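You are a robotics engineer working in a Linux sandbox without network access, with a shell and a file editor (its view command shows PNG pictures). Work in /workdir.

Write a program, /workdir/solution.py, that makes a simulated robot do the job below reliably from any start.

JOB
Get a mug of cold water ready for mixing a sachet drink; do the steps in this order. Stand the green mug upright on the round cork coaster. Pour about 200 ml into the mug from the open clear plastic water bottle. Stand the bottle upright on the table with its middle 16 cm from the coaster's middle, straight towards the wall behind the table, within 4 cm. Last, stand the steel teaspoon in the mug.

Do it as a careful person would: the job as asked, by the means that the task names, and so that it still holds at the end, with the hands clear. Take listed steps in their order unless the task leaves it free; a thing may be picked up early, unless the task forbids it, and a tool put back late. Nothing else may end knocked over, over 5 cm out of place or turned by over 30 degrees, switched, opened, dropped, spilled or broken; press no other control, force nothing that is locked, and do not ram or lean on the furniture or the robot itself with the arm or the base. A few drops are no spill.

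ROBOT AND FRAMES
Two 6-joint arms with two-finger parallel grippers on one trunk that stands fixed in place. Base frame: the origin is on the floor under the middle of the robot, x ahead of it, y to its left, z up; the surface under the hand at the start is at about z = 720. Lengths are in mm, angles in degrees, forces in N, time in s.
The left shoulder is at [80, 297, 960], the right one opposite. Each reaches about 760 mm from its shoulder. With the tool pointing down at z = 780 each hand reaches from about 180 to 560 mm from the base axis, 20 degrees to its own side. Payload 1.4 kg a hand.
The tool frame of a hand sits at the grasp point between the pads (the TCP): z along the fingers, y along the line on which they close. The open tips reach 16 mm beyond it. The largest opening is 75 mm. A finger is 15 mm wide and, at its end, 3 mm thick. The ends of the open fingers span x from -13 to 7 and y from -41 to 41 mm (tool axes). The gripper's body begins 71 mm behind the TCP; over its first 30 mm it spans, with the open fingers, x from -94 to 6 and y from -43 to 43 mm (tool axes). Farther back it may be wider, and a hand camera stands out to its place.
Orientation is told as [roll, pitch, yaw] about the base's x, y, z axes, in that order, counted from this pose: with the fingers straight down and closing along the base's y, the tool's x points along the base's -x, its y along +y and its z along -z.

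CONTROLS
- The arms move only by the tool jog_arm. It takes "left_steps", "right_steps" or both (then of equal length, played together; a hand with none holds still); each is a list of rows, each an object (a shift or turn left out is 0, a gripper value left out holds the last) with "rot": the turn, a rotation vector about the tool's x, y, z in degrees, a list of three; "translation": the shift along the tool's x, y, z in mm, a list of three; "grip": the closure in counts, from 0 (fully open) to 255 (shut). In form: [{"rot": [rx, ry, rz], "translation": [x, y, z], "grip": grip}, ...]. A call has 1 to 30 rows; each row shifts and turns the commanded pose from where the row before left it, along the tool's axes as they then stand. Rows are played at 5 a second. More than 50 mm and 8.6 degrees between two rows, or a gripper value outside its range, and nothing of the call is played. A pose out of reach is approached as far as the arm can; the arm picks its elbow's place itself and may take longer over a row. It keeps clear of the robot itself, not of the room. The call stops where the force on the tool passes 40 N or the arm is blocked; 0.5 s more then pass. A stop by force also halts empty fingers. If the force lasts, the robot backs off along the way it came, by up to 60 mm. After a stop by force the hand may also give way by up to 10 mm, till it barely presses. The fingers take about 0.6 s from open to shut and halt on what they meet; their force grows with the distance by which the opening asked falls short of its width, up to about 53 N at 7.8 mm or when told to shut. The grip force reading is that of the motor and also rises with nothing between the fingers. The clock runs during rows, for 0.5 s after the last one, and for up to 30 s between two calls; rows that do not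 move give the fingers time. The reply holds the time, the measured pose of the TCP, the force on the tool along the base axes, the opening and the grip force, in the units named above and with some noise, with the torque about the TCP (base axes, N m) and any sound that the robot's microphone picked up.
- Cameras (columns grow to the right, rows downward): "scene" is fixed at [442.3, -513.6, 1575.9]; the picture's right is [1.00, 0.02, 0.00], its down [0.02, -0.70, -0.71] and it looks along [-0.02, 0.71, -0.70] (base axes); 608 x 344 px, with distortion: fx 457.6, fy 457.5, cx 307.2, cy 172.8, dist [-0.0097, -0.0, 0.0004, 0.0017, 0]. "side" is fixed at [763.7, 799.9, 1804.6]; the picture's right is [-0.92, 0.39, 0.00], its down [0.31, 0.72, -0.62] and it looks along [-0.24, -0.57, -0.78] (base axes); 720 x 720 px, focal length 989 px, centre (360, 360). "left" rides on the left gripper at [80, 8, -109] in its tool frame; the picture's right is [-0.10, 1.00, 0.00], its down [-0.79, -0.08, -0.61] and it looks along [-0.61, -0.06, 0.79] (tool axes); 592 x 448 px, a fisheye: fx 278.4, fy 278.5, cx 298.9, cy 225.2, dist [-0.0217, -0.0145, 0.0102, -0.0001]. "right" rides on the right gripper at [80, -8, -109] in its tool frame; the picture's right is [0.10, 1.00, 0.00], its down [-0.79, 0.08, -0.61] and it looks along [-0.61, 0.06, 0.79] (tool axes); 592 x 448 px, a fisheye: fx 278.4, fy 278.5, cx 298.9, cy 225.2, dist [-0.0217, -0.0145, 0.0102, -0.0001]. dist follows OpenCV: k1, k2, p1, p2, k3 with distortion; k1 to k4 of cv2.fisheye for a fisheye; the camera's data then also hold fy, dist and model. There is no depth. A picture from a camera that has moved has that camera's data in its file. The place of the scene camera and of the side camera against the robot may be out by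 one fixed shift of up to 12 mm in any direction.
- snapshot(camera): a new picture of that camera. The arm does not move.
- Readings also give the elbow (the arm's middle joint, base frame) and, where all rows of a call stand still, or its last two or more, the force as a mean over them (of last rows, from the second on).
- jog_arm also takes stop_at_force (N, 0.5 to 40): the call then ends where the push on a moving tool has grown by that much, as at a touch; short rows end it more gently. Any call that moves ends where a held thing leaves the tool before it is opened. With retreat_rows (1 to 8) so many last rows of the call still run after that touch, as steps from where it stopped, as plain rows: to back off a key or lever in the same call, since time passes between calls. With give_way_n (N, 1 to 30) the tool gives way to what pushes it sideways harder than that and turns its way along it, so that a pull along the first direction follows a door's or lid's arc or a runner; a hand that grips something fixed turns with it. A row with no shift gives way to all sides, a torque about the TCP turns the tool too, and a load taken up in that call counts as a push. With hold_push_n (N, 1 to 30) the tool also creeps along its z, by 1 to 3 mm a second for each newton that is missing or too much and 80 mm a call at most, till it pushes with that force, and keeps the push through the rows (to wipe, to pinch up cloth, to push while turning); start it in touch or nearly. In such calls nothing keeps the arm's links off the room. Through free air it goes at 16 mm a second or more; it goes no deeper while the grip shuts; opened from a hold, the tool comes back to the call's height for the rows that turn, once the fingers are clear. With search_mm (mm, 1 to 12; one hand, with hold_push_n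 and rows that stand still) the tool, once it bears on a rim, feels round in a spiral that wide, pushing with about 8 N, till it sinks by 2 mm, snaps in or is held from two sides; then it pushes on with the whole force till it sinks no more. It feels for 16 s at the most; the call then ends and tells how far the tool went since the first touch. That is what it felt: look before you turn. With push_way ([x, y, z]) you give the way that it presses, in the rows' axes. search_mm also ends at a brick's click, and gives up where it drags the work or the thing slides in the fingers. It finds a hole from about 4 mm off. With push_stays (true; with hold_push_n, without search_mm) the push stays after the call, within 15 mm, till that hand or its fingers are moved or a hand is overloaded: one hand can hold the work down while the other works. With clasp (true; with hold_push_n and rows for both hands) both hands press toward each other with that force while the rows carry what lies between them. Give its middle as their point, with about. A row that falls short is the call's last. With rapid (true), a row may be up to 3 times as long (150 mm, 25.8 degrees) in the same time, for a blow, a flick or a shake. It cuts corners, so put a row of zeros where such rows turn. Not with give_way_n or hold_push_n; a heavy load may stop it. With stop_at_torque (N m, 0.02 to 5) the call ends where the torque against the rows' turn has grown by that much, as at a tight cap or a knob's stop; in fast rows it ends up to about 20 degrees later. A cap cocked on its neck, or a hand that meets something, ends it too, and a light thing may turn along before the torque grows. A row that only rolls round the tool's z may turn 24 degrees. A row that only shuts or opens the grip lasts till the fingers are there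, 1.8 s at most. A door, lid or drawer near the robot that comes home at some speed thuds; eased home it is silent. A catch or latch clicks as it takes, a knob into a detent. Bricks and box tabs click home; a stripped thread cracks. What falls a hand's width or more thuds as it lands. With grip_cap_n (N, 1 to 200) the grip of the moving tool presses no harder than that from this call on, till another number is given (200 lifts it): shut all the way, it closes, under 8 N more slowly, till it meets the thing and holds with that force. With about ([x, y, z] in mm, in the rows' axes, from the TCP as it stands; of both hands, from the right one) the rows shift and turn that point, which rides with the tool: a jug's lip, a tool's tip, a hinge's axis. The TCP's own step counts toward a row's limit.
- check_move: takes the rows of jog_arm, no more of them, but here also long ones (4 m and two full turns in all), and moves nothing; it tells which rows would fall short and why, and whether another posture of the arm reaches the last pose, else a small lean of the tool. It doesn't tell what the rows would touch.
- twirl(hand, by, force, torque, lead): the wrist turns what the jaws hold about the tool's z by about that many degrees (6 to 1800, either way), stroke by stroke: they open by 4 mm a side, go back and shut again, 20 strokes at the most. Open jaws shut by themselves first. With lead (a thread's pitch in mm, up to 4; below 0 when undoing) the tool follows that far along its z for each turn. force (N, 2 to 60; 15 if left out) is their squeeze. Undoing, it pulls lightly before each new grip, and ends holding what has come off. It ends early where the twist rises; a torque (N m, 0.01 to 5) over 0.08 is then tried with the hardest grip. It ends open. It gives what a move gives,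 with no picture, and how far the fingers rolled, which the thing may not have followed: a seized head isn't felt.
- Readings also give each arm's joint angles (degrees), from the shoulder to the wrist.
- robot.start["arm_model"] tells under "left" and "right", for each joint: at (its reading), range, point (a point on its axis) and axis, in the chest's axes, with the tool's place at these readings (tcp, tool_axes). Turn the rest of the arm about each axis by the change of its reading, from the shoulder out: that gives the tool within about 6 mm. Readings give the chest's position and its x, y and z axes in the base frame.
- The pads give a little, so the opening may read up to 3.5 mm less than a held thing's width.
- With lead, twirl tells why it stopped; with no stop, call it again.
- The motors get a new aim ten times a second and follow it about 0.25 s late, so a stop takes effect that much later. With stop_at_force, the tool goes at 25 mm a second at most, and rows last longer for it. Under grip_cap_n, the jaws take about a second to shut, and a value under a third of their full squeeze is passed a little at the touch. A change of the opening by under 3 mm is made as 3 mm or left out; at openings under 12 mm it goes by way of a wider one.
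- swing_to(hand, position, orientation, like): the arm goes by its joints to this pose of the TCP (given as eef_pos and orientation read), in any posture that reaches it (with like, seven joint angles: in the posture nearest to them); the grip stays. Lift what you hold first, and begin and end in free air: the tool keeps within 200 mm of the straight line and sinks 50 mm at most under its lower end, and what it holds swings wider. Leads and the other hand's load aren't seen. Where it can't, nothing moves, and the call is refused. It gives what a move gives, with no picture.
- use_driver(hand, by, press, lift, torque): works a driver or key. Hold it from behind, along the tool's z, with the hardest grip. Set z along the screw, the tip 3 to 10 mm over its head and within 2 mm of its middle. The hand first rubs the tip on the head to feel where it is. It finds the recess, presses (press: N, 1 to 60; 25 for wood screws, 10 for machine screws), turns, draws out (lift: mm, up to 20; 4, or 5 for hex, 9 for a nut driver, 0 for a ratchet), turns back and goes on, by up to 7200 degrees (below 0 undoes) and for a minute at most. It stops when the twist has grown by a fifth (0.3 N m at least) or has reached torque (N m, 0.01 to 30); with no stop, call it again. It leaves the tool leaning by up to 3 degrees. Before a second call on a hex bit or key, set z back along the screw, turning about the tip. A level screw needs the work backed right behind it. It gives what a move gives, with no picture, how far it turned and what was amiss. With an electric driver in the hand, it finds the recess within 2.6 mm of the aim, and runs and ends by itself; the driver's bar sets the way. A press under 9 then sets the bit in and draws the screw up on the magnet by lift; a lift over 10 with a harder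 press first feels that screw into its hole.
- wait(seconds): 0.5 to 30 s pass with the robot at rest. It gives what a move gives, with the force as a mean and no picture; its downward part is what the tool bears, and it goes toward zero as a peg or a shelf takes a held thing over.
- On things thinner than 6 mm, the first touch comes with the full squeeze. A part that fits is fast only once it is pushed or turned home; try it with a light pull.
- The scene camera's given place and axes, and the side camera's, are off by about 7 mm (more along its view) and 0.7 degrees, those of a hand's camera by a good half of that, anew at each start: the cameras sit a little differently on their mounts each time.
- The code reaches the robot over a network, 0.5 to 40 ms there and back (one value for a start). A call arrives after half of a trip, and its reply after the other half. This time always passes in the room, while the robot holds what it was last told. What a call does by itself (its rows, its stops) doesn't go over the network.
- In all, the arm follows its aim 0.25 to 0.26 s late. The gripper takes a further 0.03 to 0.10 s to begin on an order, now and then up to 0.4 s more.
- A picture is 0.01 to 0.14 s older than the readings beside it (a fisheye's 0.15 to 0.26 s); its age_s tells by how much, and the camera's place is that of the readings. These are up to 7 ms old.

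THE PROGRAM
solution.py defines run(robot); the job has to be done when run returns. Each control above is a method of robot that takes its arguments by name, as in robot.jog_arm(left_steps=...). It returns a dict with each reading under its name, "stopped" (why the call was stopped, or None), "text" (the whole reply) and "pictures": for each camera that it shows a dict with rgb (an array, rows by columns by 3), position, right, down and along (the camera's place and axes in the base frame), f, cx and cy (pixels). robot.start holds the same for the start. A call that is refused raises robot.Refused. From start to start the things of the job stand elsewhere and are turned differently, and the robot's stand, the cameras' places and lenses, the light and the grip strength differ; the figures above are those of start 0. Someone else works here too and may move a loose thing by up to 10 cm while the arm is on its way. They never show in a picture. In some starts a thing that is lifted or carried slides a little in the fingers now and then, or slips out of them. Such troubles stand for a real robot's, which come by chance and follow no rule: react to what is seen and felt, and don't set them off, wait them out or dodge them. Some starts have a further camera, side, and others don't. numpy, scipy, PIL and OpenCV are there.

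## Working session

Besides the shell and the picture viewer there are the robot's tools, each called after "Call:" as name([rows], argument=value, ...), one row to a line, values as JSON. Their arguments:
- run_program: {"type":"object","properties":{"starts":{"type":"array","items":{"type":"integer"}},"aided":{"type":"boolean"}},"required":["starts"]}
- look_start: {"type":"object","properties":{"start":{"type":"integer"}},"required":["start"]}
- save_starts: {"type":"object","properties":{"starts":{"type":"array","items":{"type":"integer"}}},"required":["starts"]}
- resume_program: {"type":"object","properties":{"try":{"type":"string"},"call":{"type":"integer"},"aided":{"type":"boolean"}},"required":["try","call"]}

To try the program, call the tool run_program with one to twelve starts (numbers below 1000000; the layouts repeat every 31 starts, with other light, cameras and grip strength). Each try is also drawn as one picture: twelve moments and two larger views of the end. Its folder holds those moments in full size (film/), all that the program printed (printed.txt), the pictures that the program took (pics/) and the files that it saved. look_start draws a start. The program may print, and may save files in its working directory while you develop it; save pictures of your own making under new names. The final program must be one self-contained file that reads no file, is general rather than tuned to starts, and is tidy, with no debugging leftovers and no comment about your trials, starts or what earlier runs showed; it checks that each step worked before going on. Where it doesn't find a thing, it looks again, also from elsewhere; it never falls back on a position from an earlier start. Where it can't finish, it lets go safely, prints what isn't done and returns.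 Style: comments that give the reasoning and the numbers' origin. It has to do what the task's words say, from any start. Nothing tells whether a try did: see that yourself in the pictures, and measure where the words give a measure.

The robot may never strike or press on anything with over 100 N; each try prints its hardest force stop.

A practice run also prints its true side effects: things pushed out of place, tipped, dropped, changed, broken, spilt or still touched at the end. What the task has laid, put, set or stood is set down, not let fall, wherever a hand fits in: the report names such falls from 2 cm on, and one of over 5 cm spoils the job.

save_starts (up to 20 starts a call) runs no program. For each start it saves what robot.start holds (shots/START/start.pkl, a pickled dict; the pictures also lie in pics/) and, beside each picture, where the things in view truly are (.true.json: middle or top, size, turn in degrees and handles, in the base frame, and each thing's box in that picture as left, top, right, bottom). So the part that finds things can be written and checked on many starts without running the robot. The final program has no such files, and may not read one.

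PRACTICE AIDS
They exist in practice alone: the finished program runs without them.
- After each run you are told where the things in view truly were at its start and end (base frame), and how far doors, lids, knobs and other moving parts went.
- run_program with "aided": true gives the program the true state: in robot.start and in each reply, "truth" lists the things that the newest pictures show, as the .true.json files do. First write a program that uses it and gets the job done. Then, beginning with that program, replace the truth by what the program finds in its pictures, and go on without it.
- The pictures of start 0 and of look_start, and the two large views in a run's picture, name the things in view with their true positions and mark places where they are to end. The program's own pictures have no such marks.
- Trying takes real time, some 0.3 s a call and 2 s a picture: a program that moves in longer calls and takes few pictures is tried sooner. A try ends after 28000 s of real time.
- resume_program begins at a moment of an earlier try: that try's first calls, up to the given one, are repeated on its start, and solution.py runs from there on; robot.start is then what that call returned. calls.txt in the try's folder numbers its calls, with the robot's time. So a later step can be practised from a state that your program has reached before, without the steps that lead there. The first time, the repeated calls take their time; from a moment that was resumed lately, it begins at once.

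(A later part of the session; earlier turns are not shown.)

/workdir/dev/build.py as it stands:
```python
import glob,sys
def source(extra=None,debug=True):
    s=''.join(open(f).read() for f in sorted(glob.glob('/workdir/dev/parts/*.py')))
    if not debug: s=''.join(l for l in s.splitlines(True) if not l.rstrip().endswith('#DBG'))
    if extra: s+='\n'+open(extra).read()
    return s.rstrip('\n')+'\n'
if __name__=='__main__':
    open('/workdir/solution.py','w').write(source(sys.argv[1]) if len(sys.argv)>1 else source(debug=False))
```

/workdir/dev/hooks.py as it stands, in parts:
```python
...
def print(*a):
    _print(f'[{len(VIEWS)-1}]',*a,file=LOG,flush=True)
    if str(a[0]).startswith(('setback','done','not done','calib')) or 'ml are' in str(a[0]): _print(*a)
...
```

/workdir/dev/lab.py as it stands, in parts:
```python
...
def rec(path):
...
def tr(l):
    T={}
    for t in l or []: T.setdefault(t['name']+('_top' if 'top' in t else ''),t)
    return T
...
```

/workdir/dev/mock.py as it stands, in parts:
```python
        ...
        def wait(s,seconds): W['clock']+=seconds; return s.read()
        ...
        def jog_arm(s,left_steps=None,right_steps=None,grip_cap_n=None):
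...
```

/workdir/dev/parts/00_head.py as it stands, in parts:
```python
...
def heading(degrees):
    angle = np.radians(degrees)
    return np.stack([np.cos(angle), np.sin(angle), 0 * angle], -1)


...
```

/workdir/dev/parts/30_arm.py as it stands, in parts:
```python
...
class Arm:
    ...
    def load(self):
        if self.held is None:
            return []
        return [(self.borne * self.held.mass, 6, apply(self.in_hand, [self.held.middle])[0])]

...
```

```bash
cd /workdir; ls runs/017_start16/pics | tail -22; ls dev; cat dev/lab.py
```

```text
206_right.json
206_right.png
208_right.json
208_right.png
213_left.json
213_left.png
216_right.json
216_right.png
219_left.json
219_left.png
222_right.json
222_right.png
226_left.json
226_left.png
229_right.json
229_right.png
232_left.json
232_left.png
235_right.json
235_right.png
239_left.json
239_left.png
all.sh
b1.pkl
b1.py
b2.py
b3.py
b4.py
b5.py
ba.py
ba1.pkl
ba10.pkl
ba2.py
ba3.pkl
ba3.py
ba4.pkl
ba4.py
build.py
cache
common.py
crop.py
dbg7.py
dbg8.py
design.py
design2.py
ed.py
f1.py
f2.py
f3.py
fitm.py
g1.py
h1.py
h2.py
h3.py
hooks.py
kin.py
lab.py
log.txt
m1.txt
m2.txt
m3.txt
m5.py
m_left.png
m_scene.png
m_side.png
mk.sh
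mk_calib.py
mkc.py
mkh.py
mkm.py
mks.py
mock.py
n1.py
o.png
o2.png
p1.py
p2.py
parts
parts_v1
parts_v2
parts_v3
parts_v4
q1.py
q2.py
q3.py
q4.py
q5.py
r1.py
rec.pkl
s1.py
s2.py
s3.py
t1.py
top1.py
top2.py
top3.py
top4.py
v1.py
v10.py
v11.py
v12.py
v13.py
v14.py
v15.py
v16.py
v17.py
v18.py
v19.py
v2.py
v20.py
v21.py
v3.py
v4.py
v5.py
v6.py
v7.py
v8.py
v9.py
w1.py
w2.py
w3.py
x1.py
x2.py
x3.py
x4.py
import pickle,glob,json,numpy as np,cv2,types,sys
import build
S=types.ModuleType('S'); exec(compile(build.source(),'solution_src','exec'),S.__dict__)
globals().update({k:v for k,v in S.__dict__.items() if not k.startswith('__')})
np.set_printoptions(precision=2,suppress=True,linewidth=200)
class FA: pass
def rec(path):
    D=pickle.load(open(f'/workdir/runs/{path}/rec.pkl','rb')); arms={}
    for n,a in D['arms'].items():
        o=S.Arm.__new__(S.Arm); o.base=np.eye(4); o.held=None; o.__dict__.update(a); o.name=n; o.side=1 if n=='left' else -1; arms[n]=o
    V=[]
    for v in D['views']:
        a=arms[v['name']]; a.bent_joints=lambda v=v:v['joints']; a.reply={a.name+'_grip_width':v['width']}; w=S.View(a,v['pic']); w.tag=v['tag']; w.truth=tr(v['truth']); w.clock=v['clock']; w.extra=v; V.append(w)
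    for a in arms.values(): S.learn_wood(a,[v for v in V if v.tag=='survey'])
    return D,arms,V
def tr(l):
    T={}
    for t in l or []: T.setdefault(t['name']+('_top' if 'top' in t else ''),t)
    return T
def mont(ims,cols,name='o.png'):
    ims=list(ims); h=max(i.shape[0] for i in ims); w=max(i.shape[1] for i in ims)
    ims=[np.pad(i if i.ndim==3 else np.dstack([i]*3),((0,h-i.shape[0]),(0,w-i.shape[1]),(0,0))) for i in ims]
    while len(ims)%cols: ims.append(np.zeros_like(ims[0]))
    cv2.imwrite('/workdir/dev/'+name,np.vstack([np.hstack(ims[i:i+cols]) for i in range(0,len(ims),cols)])[:,:,::-1])
def line(im,uv,col=(255,0,0),closed=False): cv2.polylines(im,[np.int32(np.asarray(uv)*16)],closed,col,1,cv2.LINE_AA,4)
def label(im,t): cv2.putText(im,str(t),(4,16),0,0.5,(255,0,0),1,cv2.LINE_AA); return im
def circ(c,r,n=48): return np.asarray(c,float)+r*heading(np.linspace(0,360,n))
```

```bash
cd /workdir; sed -n '140,172p' runs/017_start16/calls.txt; cat > solution.py <<'E'
def run(robot):
    r = robot.start
    print(r["clock"], r["left_grip_width"], r["left_finger_force"])
    print([t for t in r.get("truth", []) if "bottle" in t["name"]])
    r = robot.wait(seconds=0.5)
    print(r["clock"], r["left_grip_width"], r["left_finger_force"], r["text"][:600])
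E
cd dev; python - <<'E'
import cv2,numpy as np,glob
fs=sorted(glob.glob('../runs/017_start16/pics/*.png'))[-14:]
ims=[cv2.imread(f) for f in fs]
for im,f in zip(ims,fs): cv2.putText(im,f.split('/')[-1],(5,20),0,0.7,(0,0,255),2)
ims=[ims[i] for i in (1,2,3,5,6,7,8,10,12)]
cv2.imwrite('o.png',np.vstack([np.hstack(ims[i:i+3]) for i in range(0,9,3)]))
E
```

```text
140 231.8 s jog_arm
141 232.6 s jog_arm
142 233.4 s jog_arm
143 234.9 s jog_arm
144 235.8 s jog_arm
145 236.6 s jog_arm
146 237.3 s jog_arm
147 238.1 s jog_arm
148 238.8 s jog_arm
149 239.8 s wait
150 239.8 s snapshot
151 241.5 s jog_arm
152 242.2 s jog_arm
153 242.9 s jog_arm
154 243.8 s jog_arm
155 244.5 s jog_arm
156 245.2 s jog_arm
157 246.3 s wait
158 246.3 s snapshot
159 248.1 s jog_arm
160 248.8 s jog_arm
161 249.5 s jog_arm
162 250.3 s jog_arm
163 251.3 s wait
164 251.3 s snapshot
165 252.3 s jog_arm
166 254.1 s jog_arm
167 255.1 s wait
168 255.1 s snapshot
169 256.8 s jog_arm
170 258.1 s jog_arm
171 258.9 s jog_arm
172 259.9 s wait
```

View /workdir/dev/o.png

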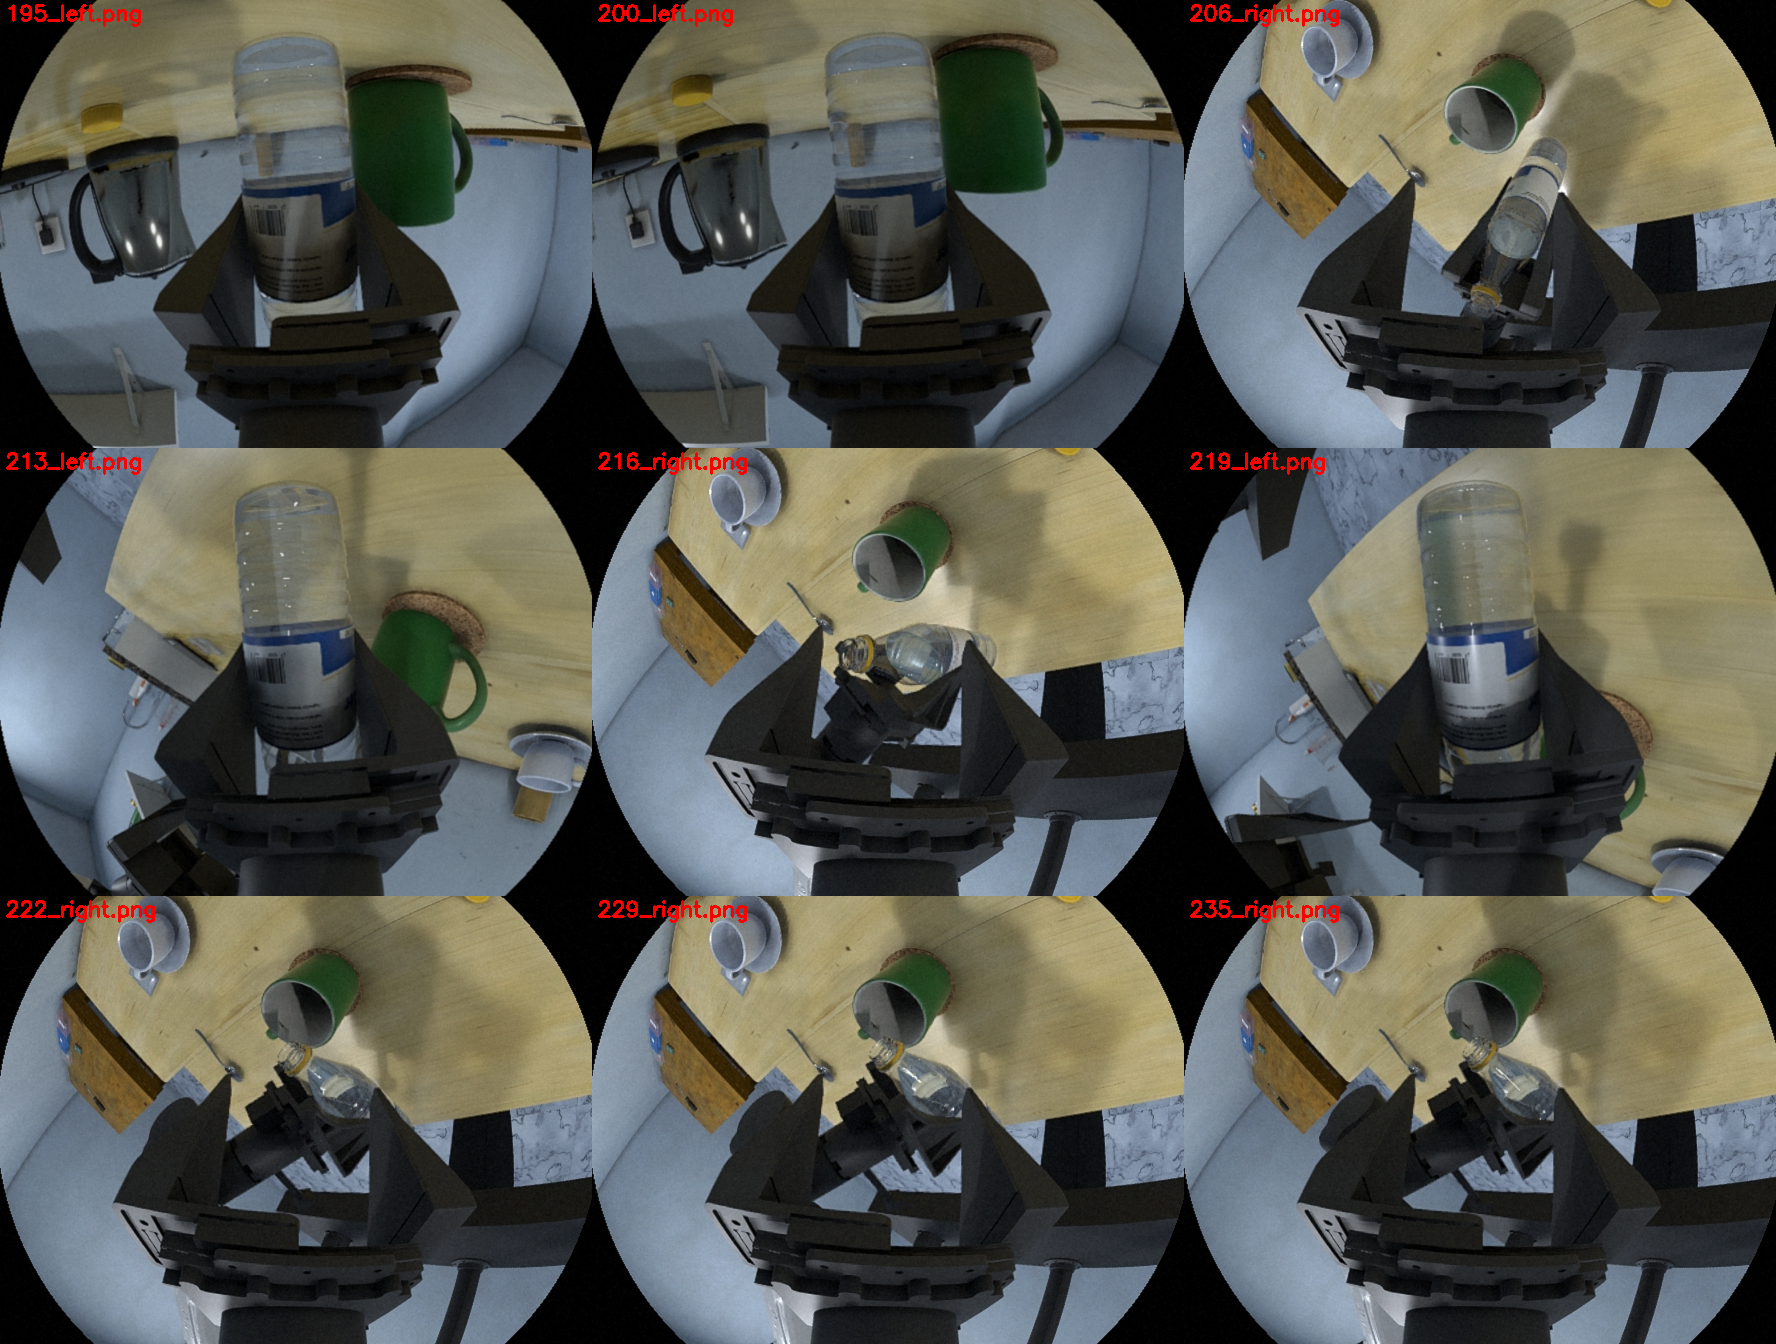

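Call:
resume_program(try="017_start16", call=168, aided=true)

```text
start 16: the program ran to its end; ended at 256 s after 1 calls; force stops 0; side effects: water bottle broken; water bottle is still touched; picture: runs/018_start16/film.png
truly, at the start (base frame, mm): mug middle [655.0, 29.0, 767.0], turned 138.0 degrees; coaster top [523.0, 69.0, 726.0], turned -90.0 degrees; water bottle middle [492.0, -39.0, 826.0], turned -158.0 degrees; pale worktable top top [627.0, -240.0, 720.0], turned -90.0 degrees; teaspoon middle [521.0, 343.0, 727.0], turned -178.0 degrees; coaster middle [523.0, 69.0, 723.0], turned -90.0 degrees; lid middle [550.0, -150.0, 726.0], turned -90.0 degrees
truly, at the end (base frame, mm): mug middle [522.0, 74.0, 773.0], turned 97.0 degrees; coaster top [523.0, 69.0, 726.0], turned -90.0 degrees; water bottle middle [492.0, -39.0, 827.0], turned -158.0 degrees; pale worktable top top [627.0, -240.0, 720.0], turned -90.0 degrees; teaspoon middle [521.0, 343.0, 727.0], turned -178.0 degrees; coaster middle [523.0, 69.0, 723.0], turned -90.0 degrees; lid middle [550.0, -150.0, 726.0], turned -90.0 degrees; cup middle [751.0, 239.0, 755.0], turned 115.0 degrees; saucer middle [757.0, 227.0, 729.0], turned -90.0 degrees; electric kettle middle [830.0, -233.0, 829.0], turned -90.0 degrees; kettle lid middle [830.0, -198.0, 926.0], turned to -0.0 degrees (shut 0.0, open 78.0); kettle base middle [730.0, -380.0, 732.0], turned -90.0 degrees
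truly, parts that move: kettle lid turns from 0 (shut) to 78 (open) degrees: -0 at the start, -0 to -0 on the way, -0 at the end; kettle switch turns from 0 (shut) to 14 (open) degrees: 0 at the start, 0 to 0 on the way, 0 at the end
255.1 52.9 21.2
[{'name': 'water bottle', 'centre': [492.0, -39.0, 827.0], 'size': [64.0, 64.0, 213.0], 'yaw': -158.0, 'tilt': 0, 'foot_top_z': [720.0, 933.0]}]
256.2 52.9 20.8 clock: 256.2
left_eef_pos: [490.8, -39.7, 796.2]
left_orientation: [-7.0, -65.9, 29.4]
left_contact_force: [-0.1, -0.5, 1.1]
left_mean force: [-0.73, 0.13, 0.51]
left_moment: [-0.02, -0.04, -0.01]
left_grip_width: 52.9
left_finger_force: 20.8
left_joint angles: [51.7, 57.0, 0.0, 79.8, 10.5, 151.2, 56.9]
left_elbow: [209.9, 110.0, 1104.0]
right_eef_pos: [269.4, -422.3, 1080.3]
right_orientation: [0.0, -30.5, -30.2]
right_contact_force: [1.4, -0.3, 1.0]
right_mean force: [0.77, -0.07, 0.81]
right_moment: [0.06, 0.02, -0.02]
right_grip_width: 75.0
right_finger_force: 0.0
right_joint angles: [-30.
```

```bash
cd /workdir; cat > solution.py <<'E'
def run(robot):
    r = robot.start
    print(r["clock"], r["left_grip_width"], r["left_finger_force"])
    for cap in (6, 9, 12, 15):
        r = robot.jog_arm(left_steps=[{"grip": 255}], grip_cap_n=cap)
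        out = [(r["left_grip_width"], r["left_finger_force"])]
        for _ in range(2):
            r = robot.wait(seconds=1.0)
            out.append((r["left_grip_width"], r["left_finger_force"]))
        print(cap, out)
E
```

```text
(no output)
```

Call:
resume_program(try="017_start16", call=165)

```text
start 16: the program ran to its end; ended at 269 s after 12 calls; force stops 0; side effects: water bottle is still touched; picture: runs/019_start16/film.png
truly, at the start (base frame, mm): mug middle [655.0, 29.0, 767.0], turned 138.0 degrees; coaster top [523.0, 69.0, 726.0], turned -90.0 degrees; water bottle middle [492.0, -39.0, 826.0], turned -158.0 degrees; pale worktable top top [627.0, -240.0, 720.0], turned -90.0 degrees; teaspoon middle [521.0, 343.0, 727.0], turned -178.0 degrees; coaster middle [523.0, 69.0, 723.0], turned -90.0 degrees; lid middle [550.0, -150.0, 726.0], turned -90.0 degrees
truly, at the end (base frame, mm): mug middle [522.0, 74.0, 773.0], turned 97.0 degrees; coaster top [523.0, 69.0, 726.0], turned -90.0 degrees; water bottle middle [492.0, -39.0, 827.0], turned -158.0 degrees; pale worktable top top [627.0, -240.0, 720.0], turned -90.0 degrees; teaspoon middle [521.0, 343.0, 727.0], turned -178.0 degrees; coaster middle [523.0, 69.0, 723.0], turned -90.0 degrees; lid middle [550.0, -150.0, 726.0], turned -90.0 degrees; cup middle [751.0, 239.0, 755.0], turned 115.0 degrees; saucer middle [757.0, 227.0, 729.0], turned -90.0 degrees; electric kettle middle [830.0, -233.0, 829.0], turned -90.0 degrees; kettle lid middle [830.0, -198.0, 926.0], turned to -0.0 degrees (shut 0.0, open 78.0); kettle base middle [730.0, -380.0, 732.0], turned -90.0 degrees
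truly, parts that move: kettle lid turns from 0 (shut) to 78 (open) degrees: -0 at the start, -0 to -0 on the way, -0 at the end; kettle switch turns from 0 (shut) to 14 (open) degrees: 0 at the start, 0 to 0 on the way, 0 at the end
252.3 75.0 0.0
6 [(61.3, 4.3), (61.3, 4.5), (61.3, 3.8)]
9 [(59.8, 7.8), (59.8, 8.7), (59.8, 8.1)]
12 [(59.8, 8.1), (59.8, 8.0), (59.8, 8.2)]
15 [(58.8, 10.7), (58.8, 11.0), (58.8, 11.0)]
```

```bash
cd /workdir/dev; cat > g2.py <<'E'
import pickle,sys,glob
for p in sys.argv[1:]:
    try: D=pickle.load(open(f'/workdir/runs/{p}/rec.pkl','rb'))
    except Exception as e: print(p,e); continue
    on=None; out=[]
    for i,(n,k,o) in enumerate(D['log']):
        if k.get('grip_cap_n') not in (None,200): on='left' if 'left_steps' in k else 'right'; out.append(f"\n  call {i+1} cap {k['grip_cap_n']}:"); last=None
        elif k.get('grip_cap_n')==200: on=None
        if on and f'{on}_grip_width' in o:
            w=o[f'{on}_grip_width']
            if w!=last: out.append(f"[{o['clock']:.0f}s {w} {o[on+'_finger_force']}]"); last=w
    print(p,*out)
E
for r in 013_start0 013_start3 014_start0 014_start3 015_start{0,1,2,5} 016_start{0,1,2,5} 017_start{0,7,12,13}; do python g2.py $r; done
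```

```text
013_start0
013_start3 
  call 161 cap 25: [235s 57.6 22.6]
014_start0 
  call 157 cap 25: [230s 57.6 21.4] [231s 56.4 21.8] [297s 56.2 20.8] [306s 55.4 22.7] [314s 55.6 22.3] [357s 55.4 22.4] [370s 55.6 22.4] [397s 55.4 22.4] [462s 55.2 21.9]
014_start3 
  call 150 cap 25: [232s 57.2 22.5] [264s 57.4 23.0] [309s 57.2 22.4] [327s 57.4 22.9] [364s 57.2 22.5]
015_start0
015_start1
015_start2
015_start5
016_start0 
  call 181 cap 25: [253s 58.6 20.7] [254s 57.4 20.5] [272s 57.2 26.7] [273s 56.8 24.8] [274s 56.6 22.8] [276s 56.8 23.1] [279s 56.4 22.4] [283s 57.0 24.6] [283s 57.2 24.8] [284s 56.8 23.3] [287s 56.6 22.5] [288s 57.2 25.3] [290s 57.0 25.4] [291s 56.8 24.8] [295s 56.4 22.1] [296s 56.8 24.5] [297s 56.4 22.3] [300s 56.2 21.5] [301s 56.6 23.1] [303s 56.4 21.9] [304s 56.8 23.0] [307s 56.6 22.5] [310s 56.4 22.1] [311s 56.2 21.7] [313s 56.6 23.4] [314s 56.4 22.2] [317s 56.6 22.5] [321s 56.4 22.4] [326s 55.8 24.3] [330s 56.0 25.1] [333s 55.8 25.4] [340s 55.2 22.2] [381s 55.6 22.9] [392s 55.2 22.3] 
  call 393 cap 25: [532s 55.6 21.6] [532s 54.6 22.1] [540s 53.4 22.7] [551s 53.6 23.6] [617s 53.4 23.0]
016_start1 
  call 185 cap 25: [260s 57.7 23.0] [349s 57.4 22.2]
016_start2 
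  call 278 cap 25: [382s 58.8 22.1] [383s 57.0 21.2] [384s 56.1 21.9]
016_start5 
  call 311 cap 25: [422s 58.5 17.1] [424s 56.9 22.4] [425s 55.8 20.4] [448s 55.4 21.3] [456s 55.0 21.6] [457s 55.4 24.4] [457s 55.0 22.4] [459s 55.4 22.6] [460s 55.0 23.1] [470s 54.2 20.2] [496s 53.8 20.7]
017_start0 
  call 177 cap 25: [256s 58.4 25.0] [257s 56.8 21.1]
017_start7 
  call 160 cap 25: [244s 56.1 21.4] [246s 55.1 20.8] [330s 54.7 21.0] [335s 54.1 22.1] [365s 53.0 22.5]
017_start12 
  call 684 cap 25: [892s 56.0 20.2] [893s 55.6 22.0] [915s 55.8 22.0] [983s 55.6 21.9]
017_start13 
  call 252 cap 25: [372s 57.8 25.2] [373s 55.9 25.1] [374s 55.0 20.9] [445s 54.8 21.2] [462s 54.1 22.8] [463s 54.0 21.9]
```

```bash
cd /workdir; cat > solution.py <<'E'
def run(robot):
    r = robot.start
    side = "left" if r["left_eef_pos"][2] < 900 else "right"
    def shut(cap):
        robot.jog_arm(**{side + "_steps": [{"grip": 0}]}, grip_cap_n=cap)
        r = robot.jog_arm(**{side + "_steps": [{"grip": 255}]}, grip_cap_n=cap)
        out = [(r[side + "_grip_width"], r[side + "_finger_force"])]
        r = robot.wait(seconds=1.5)
        out.append((r[side + "_grip_width"], r[side + "_finger_force"]))
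        return out, [l for l in r["text"].split("\n") if not l.startswith(("left_", "right_", "clock", "chest"))]
    for cap in (6, 10, 12, 14, 16, 18, 20, 6):
        print(cap, *shut(cap))
E
```

```text
(no output)
```

Call:
resume_program(try="017_start16", call=165)

```text
start 16: the program ran to its end; ended at 289 s after 24 calls; force stops 0; side effects: water bottle is still touched; picture: runs/020_start16/film.png
truly, at the start (base frame, mm): mug middle [655.0, 29.0, 767.0], turned 138.0 degrees; coaster top [523.0, 69.0, 726.0], turned -90.0 degrees; water bottle middle [492.0, -39.0, 826.0], turned -158.0 degrees; pale worktable top top [627.0, -240.0, 720.0], turned -90.0 degrees; teaspoon middle [521.0, 343.0, 727.0], turned -178.0 degrees; coaster middle [523.0, 69.0, 723.0], turned -90.0 degrees; lid middle [550.0, -150.0, 726.0], turned -90.0 degrees
truly, at the end (base frame, mm): mug middle [522.0, 74.0, 773.0], turned 97.0 degrees; coaster top [523.0, 69.0, 726.0], turned -90.0 degrees; water bottle middle [492.0, -38.0, 826.0], turned -159.0 degrees; pale worktable top top [627.0, -240.0, 720.0], turned -90.0 degrees; teaspoon middle [521.0, 343.0, 727.0], turned -178.0 degrees; coaster middle [523.0, 69.0, 723.0], turned -90.0 degrees; lid middle [550.0, -150.0, 726.0], turned -90.0 degrees; cup middle [751.0, 239.0, 755.0], turned 115.0 degrees; saucer middle [757.0, 227.0, 729.0], turned -90.0 degrees; electric kettle middle [830.0, -233.0, 829.0], turned -90.0 degrees; kettle lid middle [830.0, -198.0, 926.0], turned to -0.0 degrees (shut 0.0, open 78.0); kettle base middle [730.0, -380.0, 732.0], turned -90.0 degrees
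truly, parts that move: kettle lid turns from 0 (shut) to 78 (open) degrees: -0 at the start, -0 to -0 on the way, -0 at the end
6 [(61.3, 4.6), (61.3, 3.8)] []
10 [(59.8, 7.7), (59.8, 7.7)] []
12 [(60.1, 7.1), (60.1, 7.2)] []
14 [(59.4, 9.7), (59.4, 9.2)] []
16 [(59.4, 10.5), (58.4, 13.3)] []
18 [(58.4, 15.0), (58.2, 15.2)] []
20 [(57.8, 17.7), (57.5, 16.4)] []
6 [(60.9, 4.3), (60.9, 4.4)] []
```

```bash
cd /workdir; sed -i 's/(6, 10, 12, 14, 16, 18, 20, 6)/(6, 18, 20, 22, 6, 24, 6, 26, 6, 28, 6, 31, 6, 35, 6, 40, 6)/; s/return out, \[l.*/return out/' solution.py
```

```text
(no output)
```

Call:
resume_program(try="017_start16", call=165)

```text
start 16: the program ran to its end; ended at 335 s after 51 calls; force stops 0; side effects: water bottle broken; water bottle is still touched; picture: runs/021_start16/film.png
truly, at the start (base frame, mm): mug middle [655.0, 29.0, 767.0], turned 138.0 degrees; coaster top [523.0, 69.0, 726.0], turned -90.0 degrees; water bottle middle [492.0, -39.0, 826.0], turned -158.0 degrees; pale worktable top top [627.0, -240.0, 720.0], turned -90.0 degrees; teaspoon middle [521.0, 343.0, 727.0], turned -178.0 degrees; coaster middle [523.0, 69.0, 723.0], turned -90.0 degrees; lid middle [550.0, -150.0, 726.0], turned -90.0 degrees
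truly, at the end (base frame, mm): mug middle [522.0, 74.0, 773.0], turned 97.0 degrees; coaster top [523.0, 69.0, 726.0], turned -90.0 degrees; water bottle middle [490.0, -37.0, 827.0], turned -161.0 degrees; pale worktable top top [627.0, -240.0, 720.0], turned -90.0 degrees; teaspoon middle [521.0, 343.0, 727.0], turned -178.0 degrees; coaster middle [523.0, 69.0, 723.0], turned -90.0 degrees; lid middle [550.0, -150.0, 726.0], turned -90.0 degrees; cup middle [751.0, 239.0, 755.0], turned 115.0 degrees; saucer middle [757.0, 227.0, 729.0], turned -90.0 degrees; electric kettle middle [830.0, -233.0, 829.0], turned -90.0 degrees; kettle lid middle [830.0, -198.0, 926.0], turned to -0.0 degrees (shut 0.0, open 78.0); kettle base middle [730.0, -380.0, 732.0], turned -90.0 degrees
truly, parts that move: kettle lid turns from 0 (shut) to 78 (open) degrees: -0 at the start, -0 to -0 on the way, -0 at the end
6 (61.3, 4.6) (61.3, 3.8)
18 (58.4, 14.6) (58.2, 14.6)
20 (58.4, 13.4) (57.8, 15.9)
22 (58.2, 14.9) (56.3, 17.7)
6 (59.0, 6.6) (59.0, 6.1)
24 (55.4, 19.8) (52.9, 20.6)
6 (55.4, 9.5) (55.2, 9.1)
26 (53.5, 18.5) (51.0, 23.3)
6 (54.6, 6.2) (54.6, 5.4)
28 (51.0, 23.7) (49.1, 24.0)
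6 (53.8, 3.7) (55.0, 5.6)
31 (47.9, 27.6) (47.0, 28.4)
6 (51.0, 5.0) (51.0, 4.7)
35 (46.8, 27.5) (46.2, 28.4)
6 (49.6, 5.4) (49.6, 5.5)
40 (44.9, 31.1) (42.6, 31.0)
6 (46.4, 5.3) (46.4, 5.3)
```

Call:
resume_program(try="017_start7", call=159)

```text
start 7: the program ran to its end; ended at 325 s after 51 calls; force stops 0; side effects: water bottle broken; water bottle is still touched; picture: runs/022_start7/film.png
truly, at the start (base frame, mm): mug middle [586.0, 266.0, 767.0], turned 4.0 degrees; coaster top [423.0, 259.0, 726.0], turned -90.0 degrees; water bottle middle [436.0, 110.0, 826.0], turned -33.0 degrees; pale worktable top top [628.0, -290.0, 720.0], turned -90.0 degrees; teaspoon middle [588.0, 403.0, 727.0], turned 53.0 degrees; lid middle [550.0, -200.0, 726.0], turned -90.0 degrees; coaster middle [423.0, 259.0, 723.0], turned -90.0 degrees; kettle base middle [730.0, -430.0, 732.0], turned -90.0 degrees; drink sachet middle [604.0, -599.0, 725.0], turned 82.0 degrees; tear strip middle [645.0, -605.0, 725.0], turned 82.0 degrees; kettle lid middle [830.0, -248.0, 926.0], turned to -0.0 degrees (shut 0.0, open 78.0); kettle switch middle [830.0, -354.0, 937.0], turned to 0.0 degrees (shut 0.0, open 14.0); electric kettle middle [830.0, -283.0, 829.0], turned -90.0 degrees
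truly, at the end (base frame, mm): mug middle [440.0, 257.0, 773.0], turned -7.0 degrees; coaster top [423.0, 259.0, 726.0], turned -90.0 degrees; water bottle middle [435.0, 108.0, 827.0], turned -37.0 degrees; pale worktable top top [628.0, -290.0, 720.0], turned -90.0 degrees; teaspoon middle [588.0, 403.0, 727.0], turned 53.0 degrees; coaster middle [423.0, 259.0, 723.0], turned -90.0 degrees; lid middle [550.0, -200.0, 726.0], turned -90.0 degrees; cup middle [751.0, 189.0, 755.0], turned 115.0 degrees; saucer middle [757.0, 177.0, 729.0], turned -90.0 degrees; drink sachet middle [747.0, 304.0, 725.0], turned -87.0 degrees; tear strip middle [788.0, 306.0, 725.0], turned -87.0 degrees
truly, parts that move: kettle lid turns from 0 (shut) to 78 (open) degrees: -0 at the start, -0 to -0 on the way, -0 at the end; kettle switch turns from 0 (shut) to 14 (open) degrees: 0 at the start, 0 to 0 on the way, 0 at the end
6 (59.8, 4.7) (59.8, 4.0)
18 (57.5, 14.1) (57.1, 14.6)
20 (56.8, 16.0) (56.8, 16.2)
22 (56.4, 18.8) (56.4, 17.9)
6 (58.5, 10.3) (58.1, 9.3)
24 (55.1, 20.6) (55.1, 20.2)
6 (58.5, 5.1) (58.5, 5.2)
26 (54.4, 22.6) (53.4, 22.0)
6 (57.1, 5.0) (57.1, 5.0)
28 (53.0, 23.4) (52.0, 24.0)
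6 (54.4, 10.3) (54.4, 8.8)
31 (50.7, 29.5) (49.3, 26.9)
6 (52.7, 6.3) (52.7, 5.9)
35 (49.3, 28.5) (49.0, 27.5)
6 (52.7, 5.9) (52.7, 6.0)
40 (49.0, 32.7) (46.2, 31.3)
6 (50.0, 4.9) (50.0, 5.8)
```

```bash
cd /workdir; cut -c1-200 runs/017_start5/log.txt | head -90
```

```text
[-1] == look_round 0 1
[21] calibrated on 3712 matches, 0.38 px left over
[21]   spot coaster l 22 [ 0. -1.  0.] 0 0.56
[21]   spot mug l 22 [0. 0. 0.] -101 0.61
[21]   spot bottle l 22 [0. 0. 0.] 0 0.61
[21]   spot spoon l 22 [0. 0. 0.] 100 0.74
[21] == place_mug 98 45
[21] mug right 51 1 [18. 69. 47. 27. 87. -3.] [-0.3  0.5 -0.8]
[22]   spot mug r 1 [ 87.  -18.5  -0.5] -97 0.73
[22] setback: the mug has been moved
[22] == sort_out 137 46
[22] == look_round 141 46
[22] setback: the right arm was stopped: stopped in row 19 (right hand): the arm was blocked; the commanded pose is now the measured one
[22] == sort_out 146 46
[22] == look_round 146 46
[28]   spot coaster l 6 [-1.   0.5  0. ] 0 0.58
[28]   spot mug l 6 [-4.2 -3.6  0.5] -102 0.48
[28]   spot bottle l 6 [ 0.  -0.5  0. ] 0 0.69
[28]   spot spoon l 6 [-0.7 -1.1  0. ] 100 0.75
[28] == place_mug 176 49
[28] setback: the right arm was stopped: stopped in row 23 (right hand): the arm was blocked; the commanded pose is now the measured one
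[28] == sort_out 184 49
[28] == look_round 185 49
[34]   spot coaster l 6 [-0.5  0.   0. ] 0 0.6
[34]   spot mug l 6 [-1.   0.2  0. ] -100 0.53
[34]   spot bottle l 6 [0.  0.5 0. ] 0 0.67
[34]   spot spoon l 6 [0. 0. 0.] 100 0.73
[34] == place_mug 219 51
[34] mug right 48 1 [16. 78. 41. -1. 98.  4.] [-0.3  0.8 -0.5]
[35]   spot mug r 1 [ 8.2  1.7 -2. ] -101 0.77
[36]   spot mug r 1 [11.7  3.7 -3. ] -101 0.7
[36] setback: the mug has been moved
[36] == sort_out 240 52
[36] == look_round 244 52
[36] setback: the right arm was stopped: stopped in row 22 (right hand): the arm was blocked; the commanded pose is now the measured one
[36] == sort_out 250 53
[36] == look_round 250 53
[42]   spot coaster r 6 [0.5 0.  0. ] 0 0.58
[42]   spot mug r 6 [-20.   -4.5   5. ] -101 0.54
[42]   spot bottle r 6 [0.5 0.  0. ] 0 0.67
[42]   spot spoon r 6 [0. 0. 0.] 100 0.79
[42] == place_mug 279 54
[42] mug right 48 1 [16. 78. 41. -1. 98.  5.] [-0.3  0.8 -0.5]
[43]   spot mug r 1 [ 7.9  2.  -1. ] -100 0.76
[44]   spot mug r 1 [ 9.2  3.6 -4.5] -102 0.71
[44] setback: the right arm cannot reach that far
[44] == sort_out 301 55
[44] == look_round 305 55
[44] setback: the right arm was stopped: stopped in row 22 (right hand): the arm was blocked; the commanded pose is now the measured one
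[44] == sort_out 311 56
[44] == look_round 311 56
[64]   spot coaster r 20 [0.5 0.  0. ] 0 0.58
[64]   spot mug r 20 [-16.2  -5.8   5.5] -101 0.52
[64]   spot bottle r 20 [-0.5  0.   0. ] 0 0.6
[64]   spot spoon r 20 [-0.2  1.   0. ] 100 0.77
[64] == place_mug 386 63
[64] mug right 47 1 [16. 79. 40. -0. 98.  4.] [-0.3  0.8 -0.5]
[65]   spot mug r 1 [ 8.6  0.4 -1. ] -101 0.77
[66]   spot mug r 1 [14.7  5.5 -3. ] -102 0.69
[66] setback: the mug has been moved
[66] == sort_out 415 65
[66] == look_round 419 65
[86]   spot coaster l 20 [ 0.  -0.5  0. ] 0 0.55
[86]   spot mug l 20 [-23.2  -6.3   4. ] -102 0.46
[86]   spot bottle l 20 [ 0.5 -0.5  0. ] 0 0.61
[86]   spot spoon l 20 [-0.  0.  0.] 100 0.77
[86] == place_mug 499 74
[86] mug right 47 1 [16. 79. 40. -0. 98.  4.] [-0.3  0.8 -0.5]
[87]   spot mug r 1 [ 8.1  0.5 -1.5] -100 0.74
[88]   spot mug r 1 [ 6.3  7.1 -3. ] -103 0.69
[88] setback: the right arm cannot reach that far
[88] == sort_out 530 76
[88] == look_round 534 76
[108]   spot coaster l 20 [0.  0.5 0. ] 0 0.58
[108]   spot mug l 20 [-14.9  -7.5   4.5] -101 0.51
[108]   spot bottle l 20 [-0.5  0.   0. ] 0 0.62
[108]   spot spoon l 20 [0. 0. 0.] 100 0.77
[108] == place_mug 614 85
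[108] mug right 48 1 [16. 79. 40. -1. 98.  4.] [-0.3  0.8 -0.5]
[109]   spot mug r 1 [ 9.9 -0.5 -2. ] -102 0.77
[110]   spot mug r 1 [20.6  8.3 -3. ] -101 0.69
[110] setback: the mug has been moved
[110] == sort_out 644 86
[110] == look_round 648 86
[130]   spot coaster l 20 [0. 0. 0.] 0 0.56
[130]   spot mug l 20 [-30.1  -7.2   5. ] -101 0.52
[130]   spot bottle l 20 [0.5 0.5 0. ] 0 0.62
[130]   spot spoon l 20 [-0.  0.  0.] 100 0.79
[130] == place_mug 729 94
[130] mug right 47 1 [16. 79. 40. -0. 98.  5.] [-0.3  0.8 -0.5]
```

View /workdir/runs/017_start5/film.png

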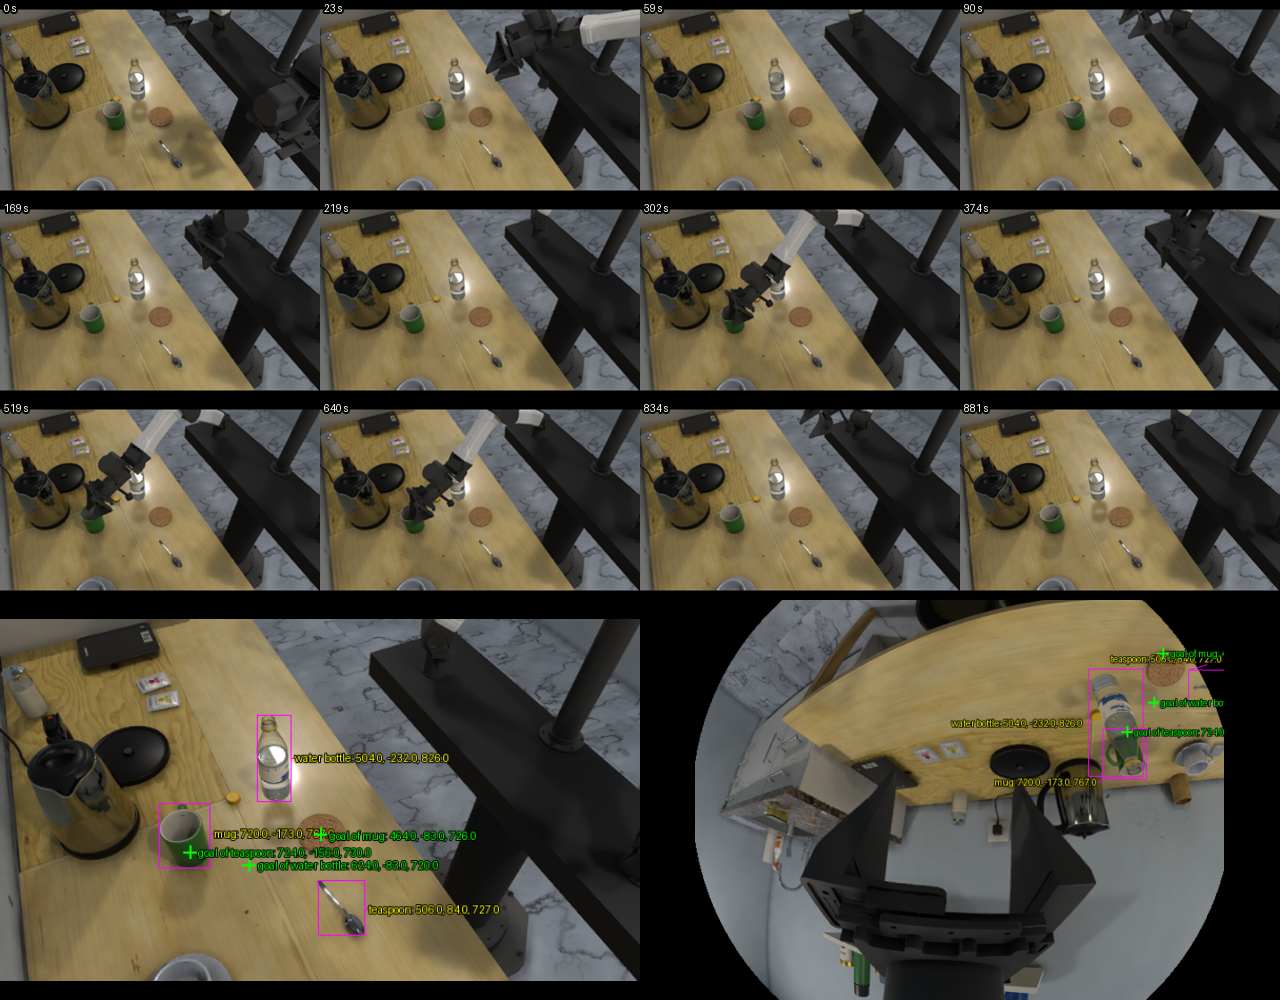

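```bash
cd /workdir/dev; cat > a1.py <<'E'
import pickle,numpy as np,sys
from lab import *
D=pickle.load(open('/workdir/runs/017_start5/rec.pkl','rb'))
C=D['calls']; L=[l for l in D['log'] if l[0]=='jog_arm']
print(len(C),len(L),D['arms']['right']['offsets'],D['arms']['right']['base'][:3,3])
for i,c in enumerate(C):
    if c['stopped']:
        print('---',L[i][2]['text'][:160].replace('\n',' | '))
        for j in range(i-2,i+3):
            d=C[j]; print(j,d['name'],d['n'],round(d['clock']),'aim',d['aim'].round(0),'read',d['read'].round(0),'pose',d['pose'][:3,3].round(0),d['force'])
for i,v in enumerate(D['views']):
    if i in (21,22,23,28,29,34,35,36,37,42,43,44,45,65,66,67):
        T=tr(v['truth']); m=T.get('mug')
        print(i,v['name'],v['things']['mug'][:3,3] if v['things']['mug'] is not None else None, m and (np.array(m['centre'])-19*heading(m['yaw'])), v['joints'].round())
E
python a1.py; cat crop.py | head -30
```

```text
320 320 [ 0.25  0.56  0.41 -7.47  0.42 -2.31] [-27.31  -7.87  13.35]
--- clock: 146.3 | left_eef_pos: [269.3, 423.8, 1081.0] | left_orientation: [0.0, -30.7, 30.2] | left_contact_force: [-0.7, -0.1, -0.4] | left_moment: [-0.01, -0.02, 0.01] | 
31 right 5 140 aim [18. 67. 28. 53. 86. -1.] read [18. 68. 27. 55. 86. -1.] pose [ 620. -104.  875.] [11.6  3.7  0.2]
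32 right 1 141 aim [18. 67. 28. 53. 86. -1.] read [18. 66. 30. 52. 86. -1.] pose [ 628. -100.  892.] [6.  1.3 0.7]
33 right 19 146 aim [-30. -21. 104.  69.  90.   0.] read [-30. -20. 104.  69.  90.   0.] pose [ 264. -436. 1085.] [-0.8  0.9 -5.2]
34 left 13 150 aim [-33.  30.  59.  73.  46. -75.] read [-33.  30.  60.  73.  46. -75.] pose [ 479.  482. 1033.] [-7.6 -8.  -6.1]
35 left 16 154 aim [ 49.  16.  76.  78. 120.  77.] read [ 49.  16.  76.  78. 118.  76.] pose [ 335.   35. 1030.] [ 2.9 -2.   0.3]
--- clock: 183.8 | left_eef_pos: [269.6, 422.1, 1079.9] | left_orientation: [-0.2, -30.1, 30.3] | left_contact_force: [0.0, -0.3, 0.3] | left_moment: [-0.02, 0.01, 0.0] | lef
40 right 11 173 aim [-23.  -3.  98.  74.  64.   6.] read [-23.  -3.  96.  74.  65.   6.] pose [ 330. -350. 1053.] [-0.3  2.5 -1. ]
41 right 6 176 aim [-30. -21. 100.  69.  90.  -0.] read [-30. -21.  98.  70.  90.  -0.] pose [ 270. -439. 1114.] [1.2 0.5 1.2]
42 right 23 184 aim [15. 73. 30. 18. 98.  6.] read [15. 73. 30. 18. 98.  6.] pose [ 734. -128.  894.] [10.7  1.8 -0.3]
43 right 2 185 aim [16. 74. 25. 23. 97.  5.] read [16. 76. 25. 24. 97.  5.] pose [ 728. -128.  883.] [11.   2.5 -2.2]
44 right 22 190 aim [-30. -21. 100.  70.  90.  -0.] read [-30. -20. 101.  70.  90.   0.] pose [ 267. -437. 1098.] [-2.1  1.9 -5.8]
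--- clock: 249.7 | left_eef_pos: [269.5, 420.1, 1079.5] | left_orientation: [-0.7, -29.5, 30.5] | left_contact_force: [0.2, 0.4, 0.4] | left_moment: [0.0, -0.01, 0.0] | left_
70 right 1 243 aim [16. 76. 29. 17. 98.  7.] read [16. 76. 30. 16. 98.  7.] pose [ 731. -116.  861.] [-4.5 -2.4 -1.4]
71 right 2 244 aim [16. 75. 27. 20. 98.  7.] read [16. 77. 25. 21. 98.  7.] pose [ 731. -116.  874.] [12.4  4.2 -1.8]
72 right 22 250 aim [-30. -20. 101.  70.  91.   0.] read [-30. -20. 102.  70.  91.   0.] pose [ 266. -437. 1093.] [-1.9  1.4 -3.2]
73 right 13 253 aim [-33.  30.  59.  73.  46. -75.] read [-33.  30.  57.  74.  47. -75.] pose [ 483. -495. 1059.] [-0.6  0.7 -0.2]
74 right 17 258 aim [ 49.  16.  76.  78. 120.  77.] read [ 49.  16.  75.  78. 120.  77.] pose [ 331.  -27. 1038.] [1.2 1.2 0.6]
--- clock: 310.6 | left_eef_pos: [268.9, 419.0, 1078.5] | left_orientation: [-1.0, -28.8, 30.7] | left_contact_force: [-0.1, 0.4, -0.5] | left_moment: [0.01, -0.04, 0.0] | le
99 right 6 304 aim [16. 76. 29. 17. 97.  6.] read [16. 81. 20. 23. 97.  6.] pose [ 732. -119.  861.] [ 7.1  1.6 -2. ]
100 right 1 305 aim [16. 76. 29. 17. 97.  6.] read [16. 78. 21. 21. 97.  5.] pose [ 739. -117.  890.] [ 3.4  1.  -0.3]
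101 right 22 311 aim [-30. -21. 101.  67.  90.   0.] read [-30. -21. 101.  67.  90.   0.] pose [ 273. -441. 1104.] [-1.4  0.5 -4.3]
102 right 7 313 aim [-36.   0.  92.  69.  72. -44.] read [-36.  -0.  93.  70.  72. -44.] pose [ 319. -482. 1049.] [-3.   4.5 -4. ]
103 right 5 315 aim [-29.  10.  60.  77.  74. -59.] read [-29.  10.  60.  78.  74. -59.] pose [ 401. -495. 1166.] [-3.8  3.4 -5.1]
21 right None [ 640.95 -133.42  767.  ] [-30. -20. 101.  70.  90.   0.]
22 right [ 640.81 -135.95  720.  ] [ 724.6  -154.56  767.  ] [18. 65. 41. 43. 87. -1.]
23 left [ 727.77 -154.41  719.5 ] [ 724.6  -154.56  767.  ] [-33.  30.  60.  74.  47. -75.]
28 right [ 727.77 -154.41  719.5 ] [ 724.6  -154.56  767.  ] [-23.  -2.  96.  74.  66.   6.]
29 left [ 723.55 -158.03  720.  ] [ 724.6  -154.56  767.  ] [-33.  30.  61.  73.  47. -75.]
34 right [ 723.55 -158.03  720.  ] [ 724.6  -154.56  767.  ] [-23.  -2.  98.  73.  66.   6.]
35 right [ 722.58 -157.8   720.  ] [ 724.6  -154.56  767.  ] [16. 72. 41. 12. 97.  7.]
36 right [ 730.74 -156.07  718.  ] [ 724.6  -154.56  767.  ] [16. 83. 30. 11. 98.  7.]
37 right [ 742.49 -152.37  715.  ] [ 724.6  -154.56  767.  ] [-33.  30.  57.  75.  47. -75.]
42 left [ 742.49 -152.37  715.  ] [ 724.6  -154.56  767.  ] [-23.  -2.  98.  74.  64.   6.]
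43 right [ 722.49 -156.9   720.  ] [ 724.6  -154.56  767.  ] [16. 73. 39. 13. 97.  7.]
44 right [ 730.39 -154.87  719.  ] [ 724.6  -154.56  767.  ] [16. 82. 32. 11. 96.  6.]
45 right [ 739.63 -151.27  714.5 ] [ 724.6  -154.56  767.  ] [-36.  -0.  93.  70.  72. -44.]
65 right [ 723.47 -157.09  720.  ] [ 724.6  -154.56  767.  ] [16. 74. 38. 13. 97.  7.]
66 right [ 732.09 -156.7   719.  ] [ 724.6  -154.56  767.  ] [16. 84. 29. 12. 97.  7.]
67 left [ 746.74 -151.16  716.  ] [ 724.6  -154.56  767.  ] [-36.   1.  93.  70.  71. -44.]
# crop.py RUN thing idx : zoomed crops around a thing (model marks on second copy)
from lab import *
from v10 import TH,draw
from v8 import truepose
def crop(v,n,i,half=70,size=300,marks=True,p=None):
    p=v.extra['things'][n] if p is None else p; c=v.pixels(p[:3,3]+TH[n].middle); s=size/(2*half)
    M=np.array([[-s,0,size/2+s*c[0]],[0,-s,size/2+s*c[1]]]); im=cv2.warpAffine(v.rgb,M,(size,size),flags=cv2.INTER_CUBIC); im=np.uint8((im*(200/np.percentile(v.rgb,97))).clip(0,255))
    if marks: draw(im,v,TH[n],p,(255,0,0),M)
    return label(im,f'{i} {v.arm.name[0]} {norm(v.eye-p[:3,3]):.0f} {TH[n].clarity([v],p):.2f}')
if __name__=='__main__':
    D,arms,V=rec(sys.argv[1]); n=sys.argv[2]
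    mont([crop(V[i],n,i,marks=len(sys.argv)<5) for i in eval(sys.argv[3])],6)
```

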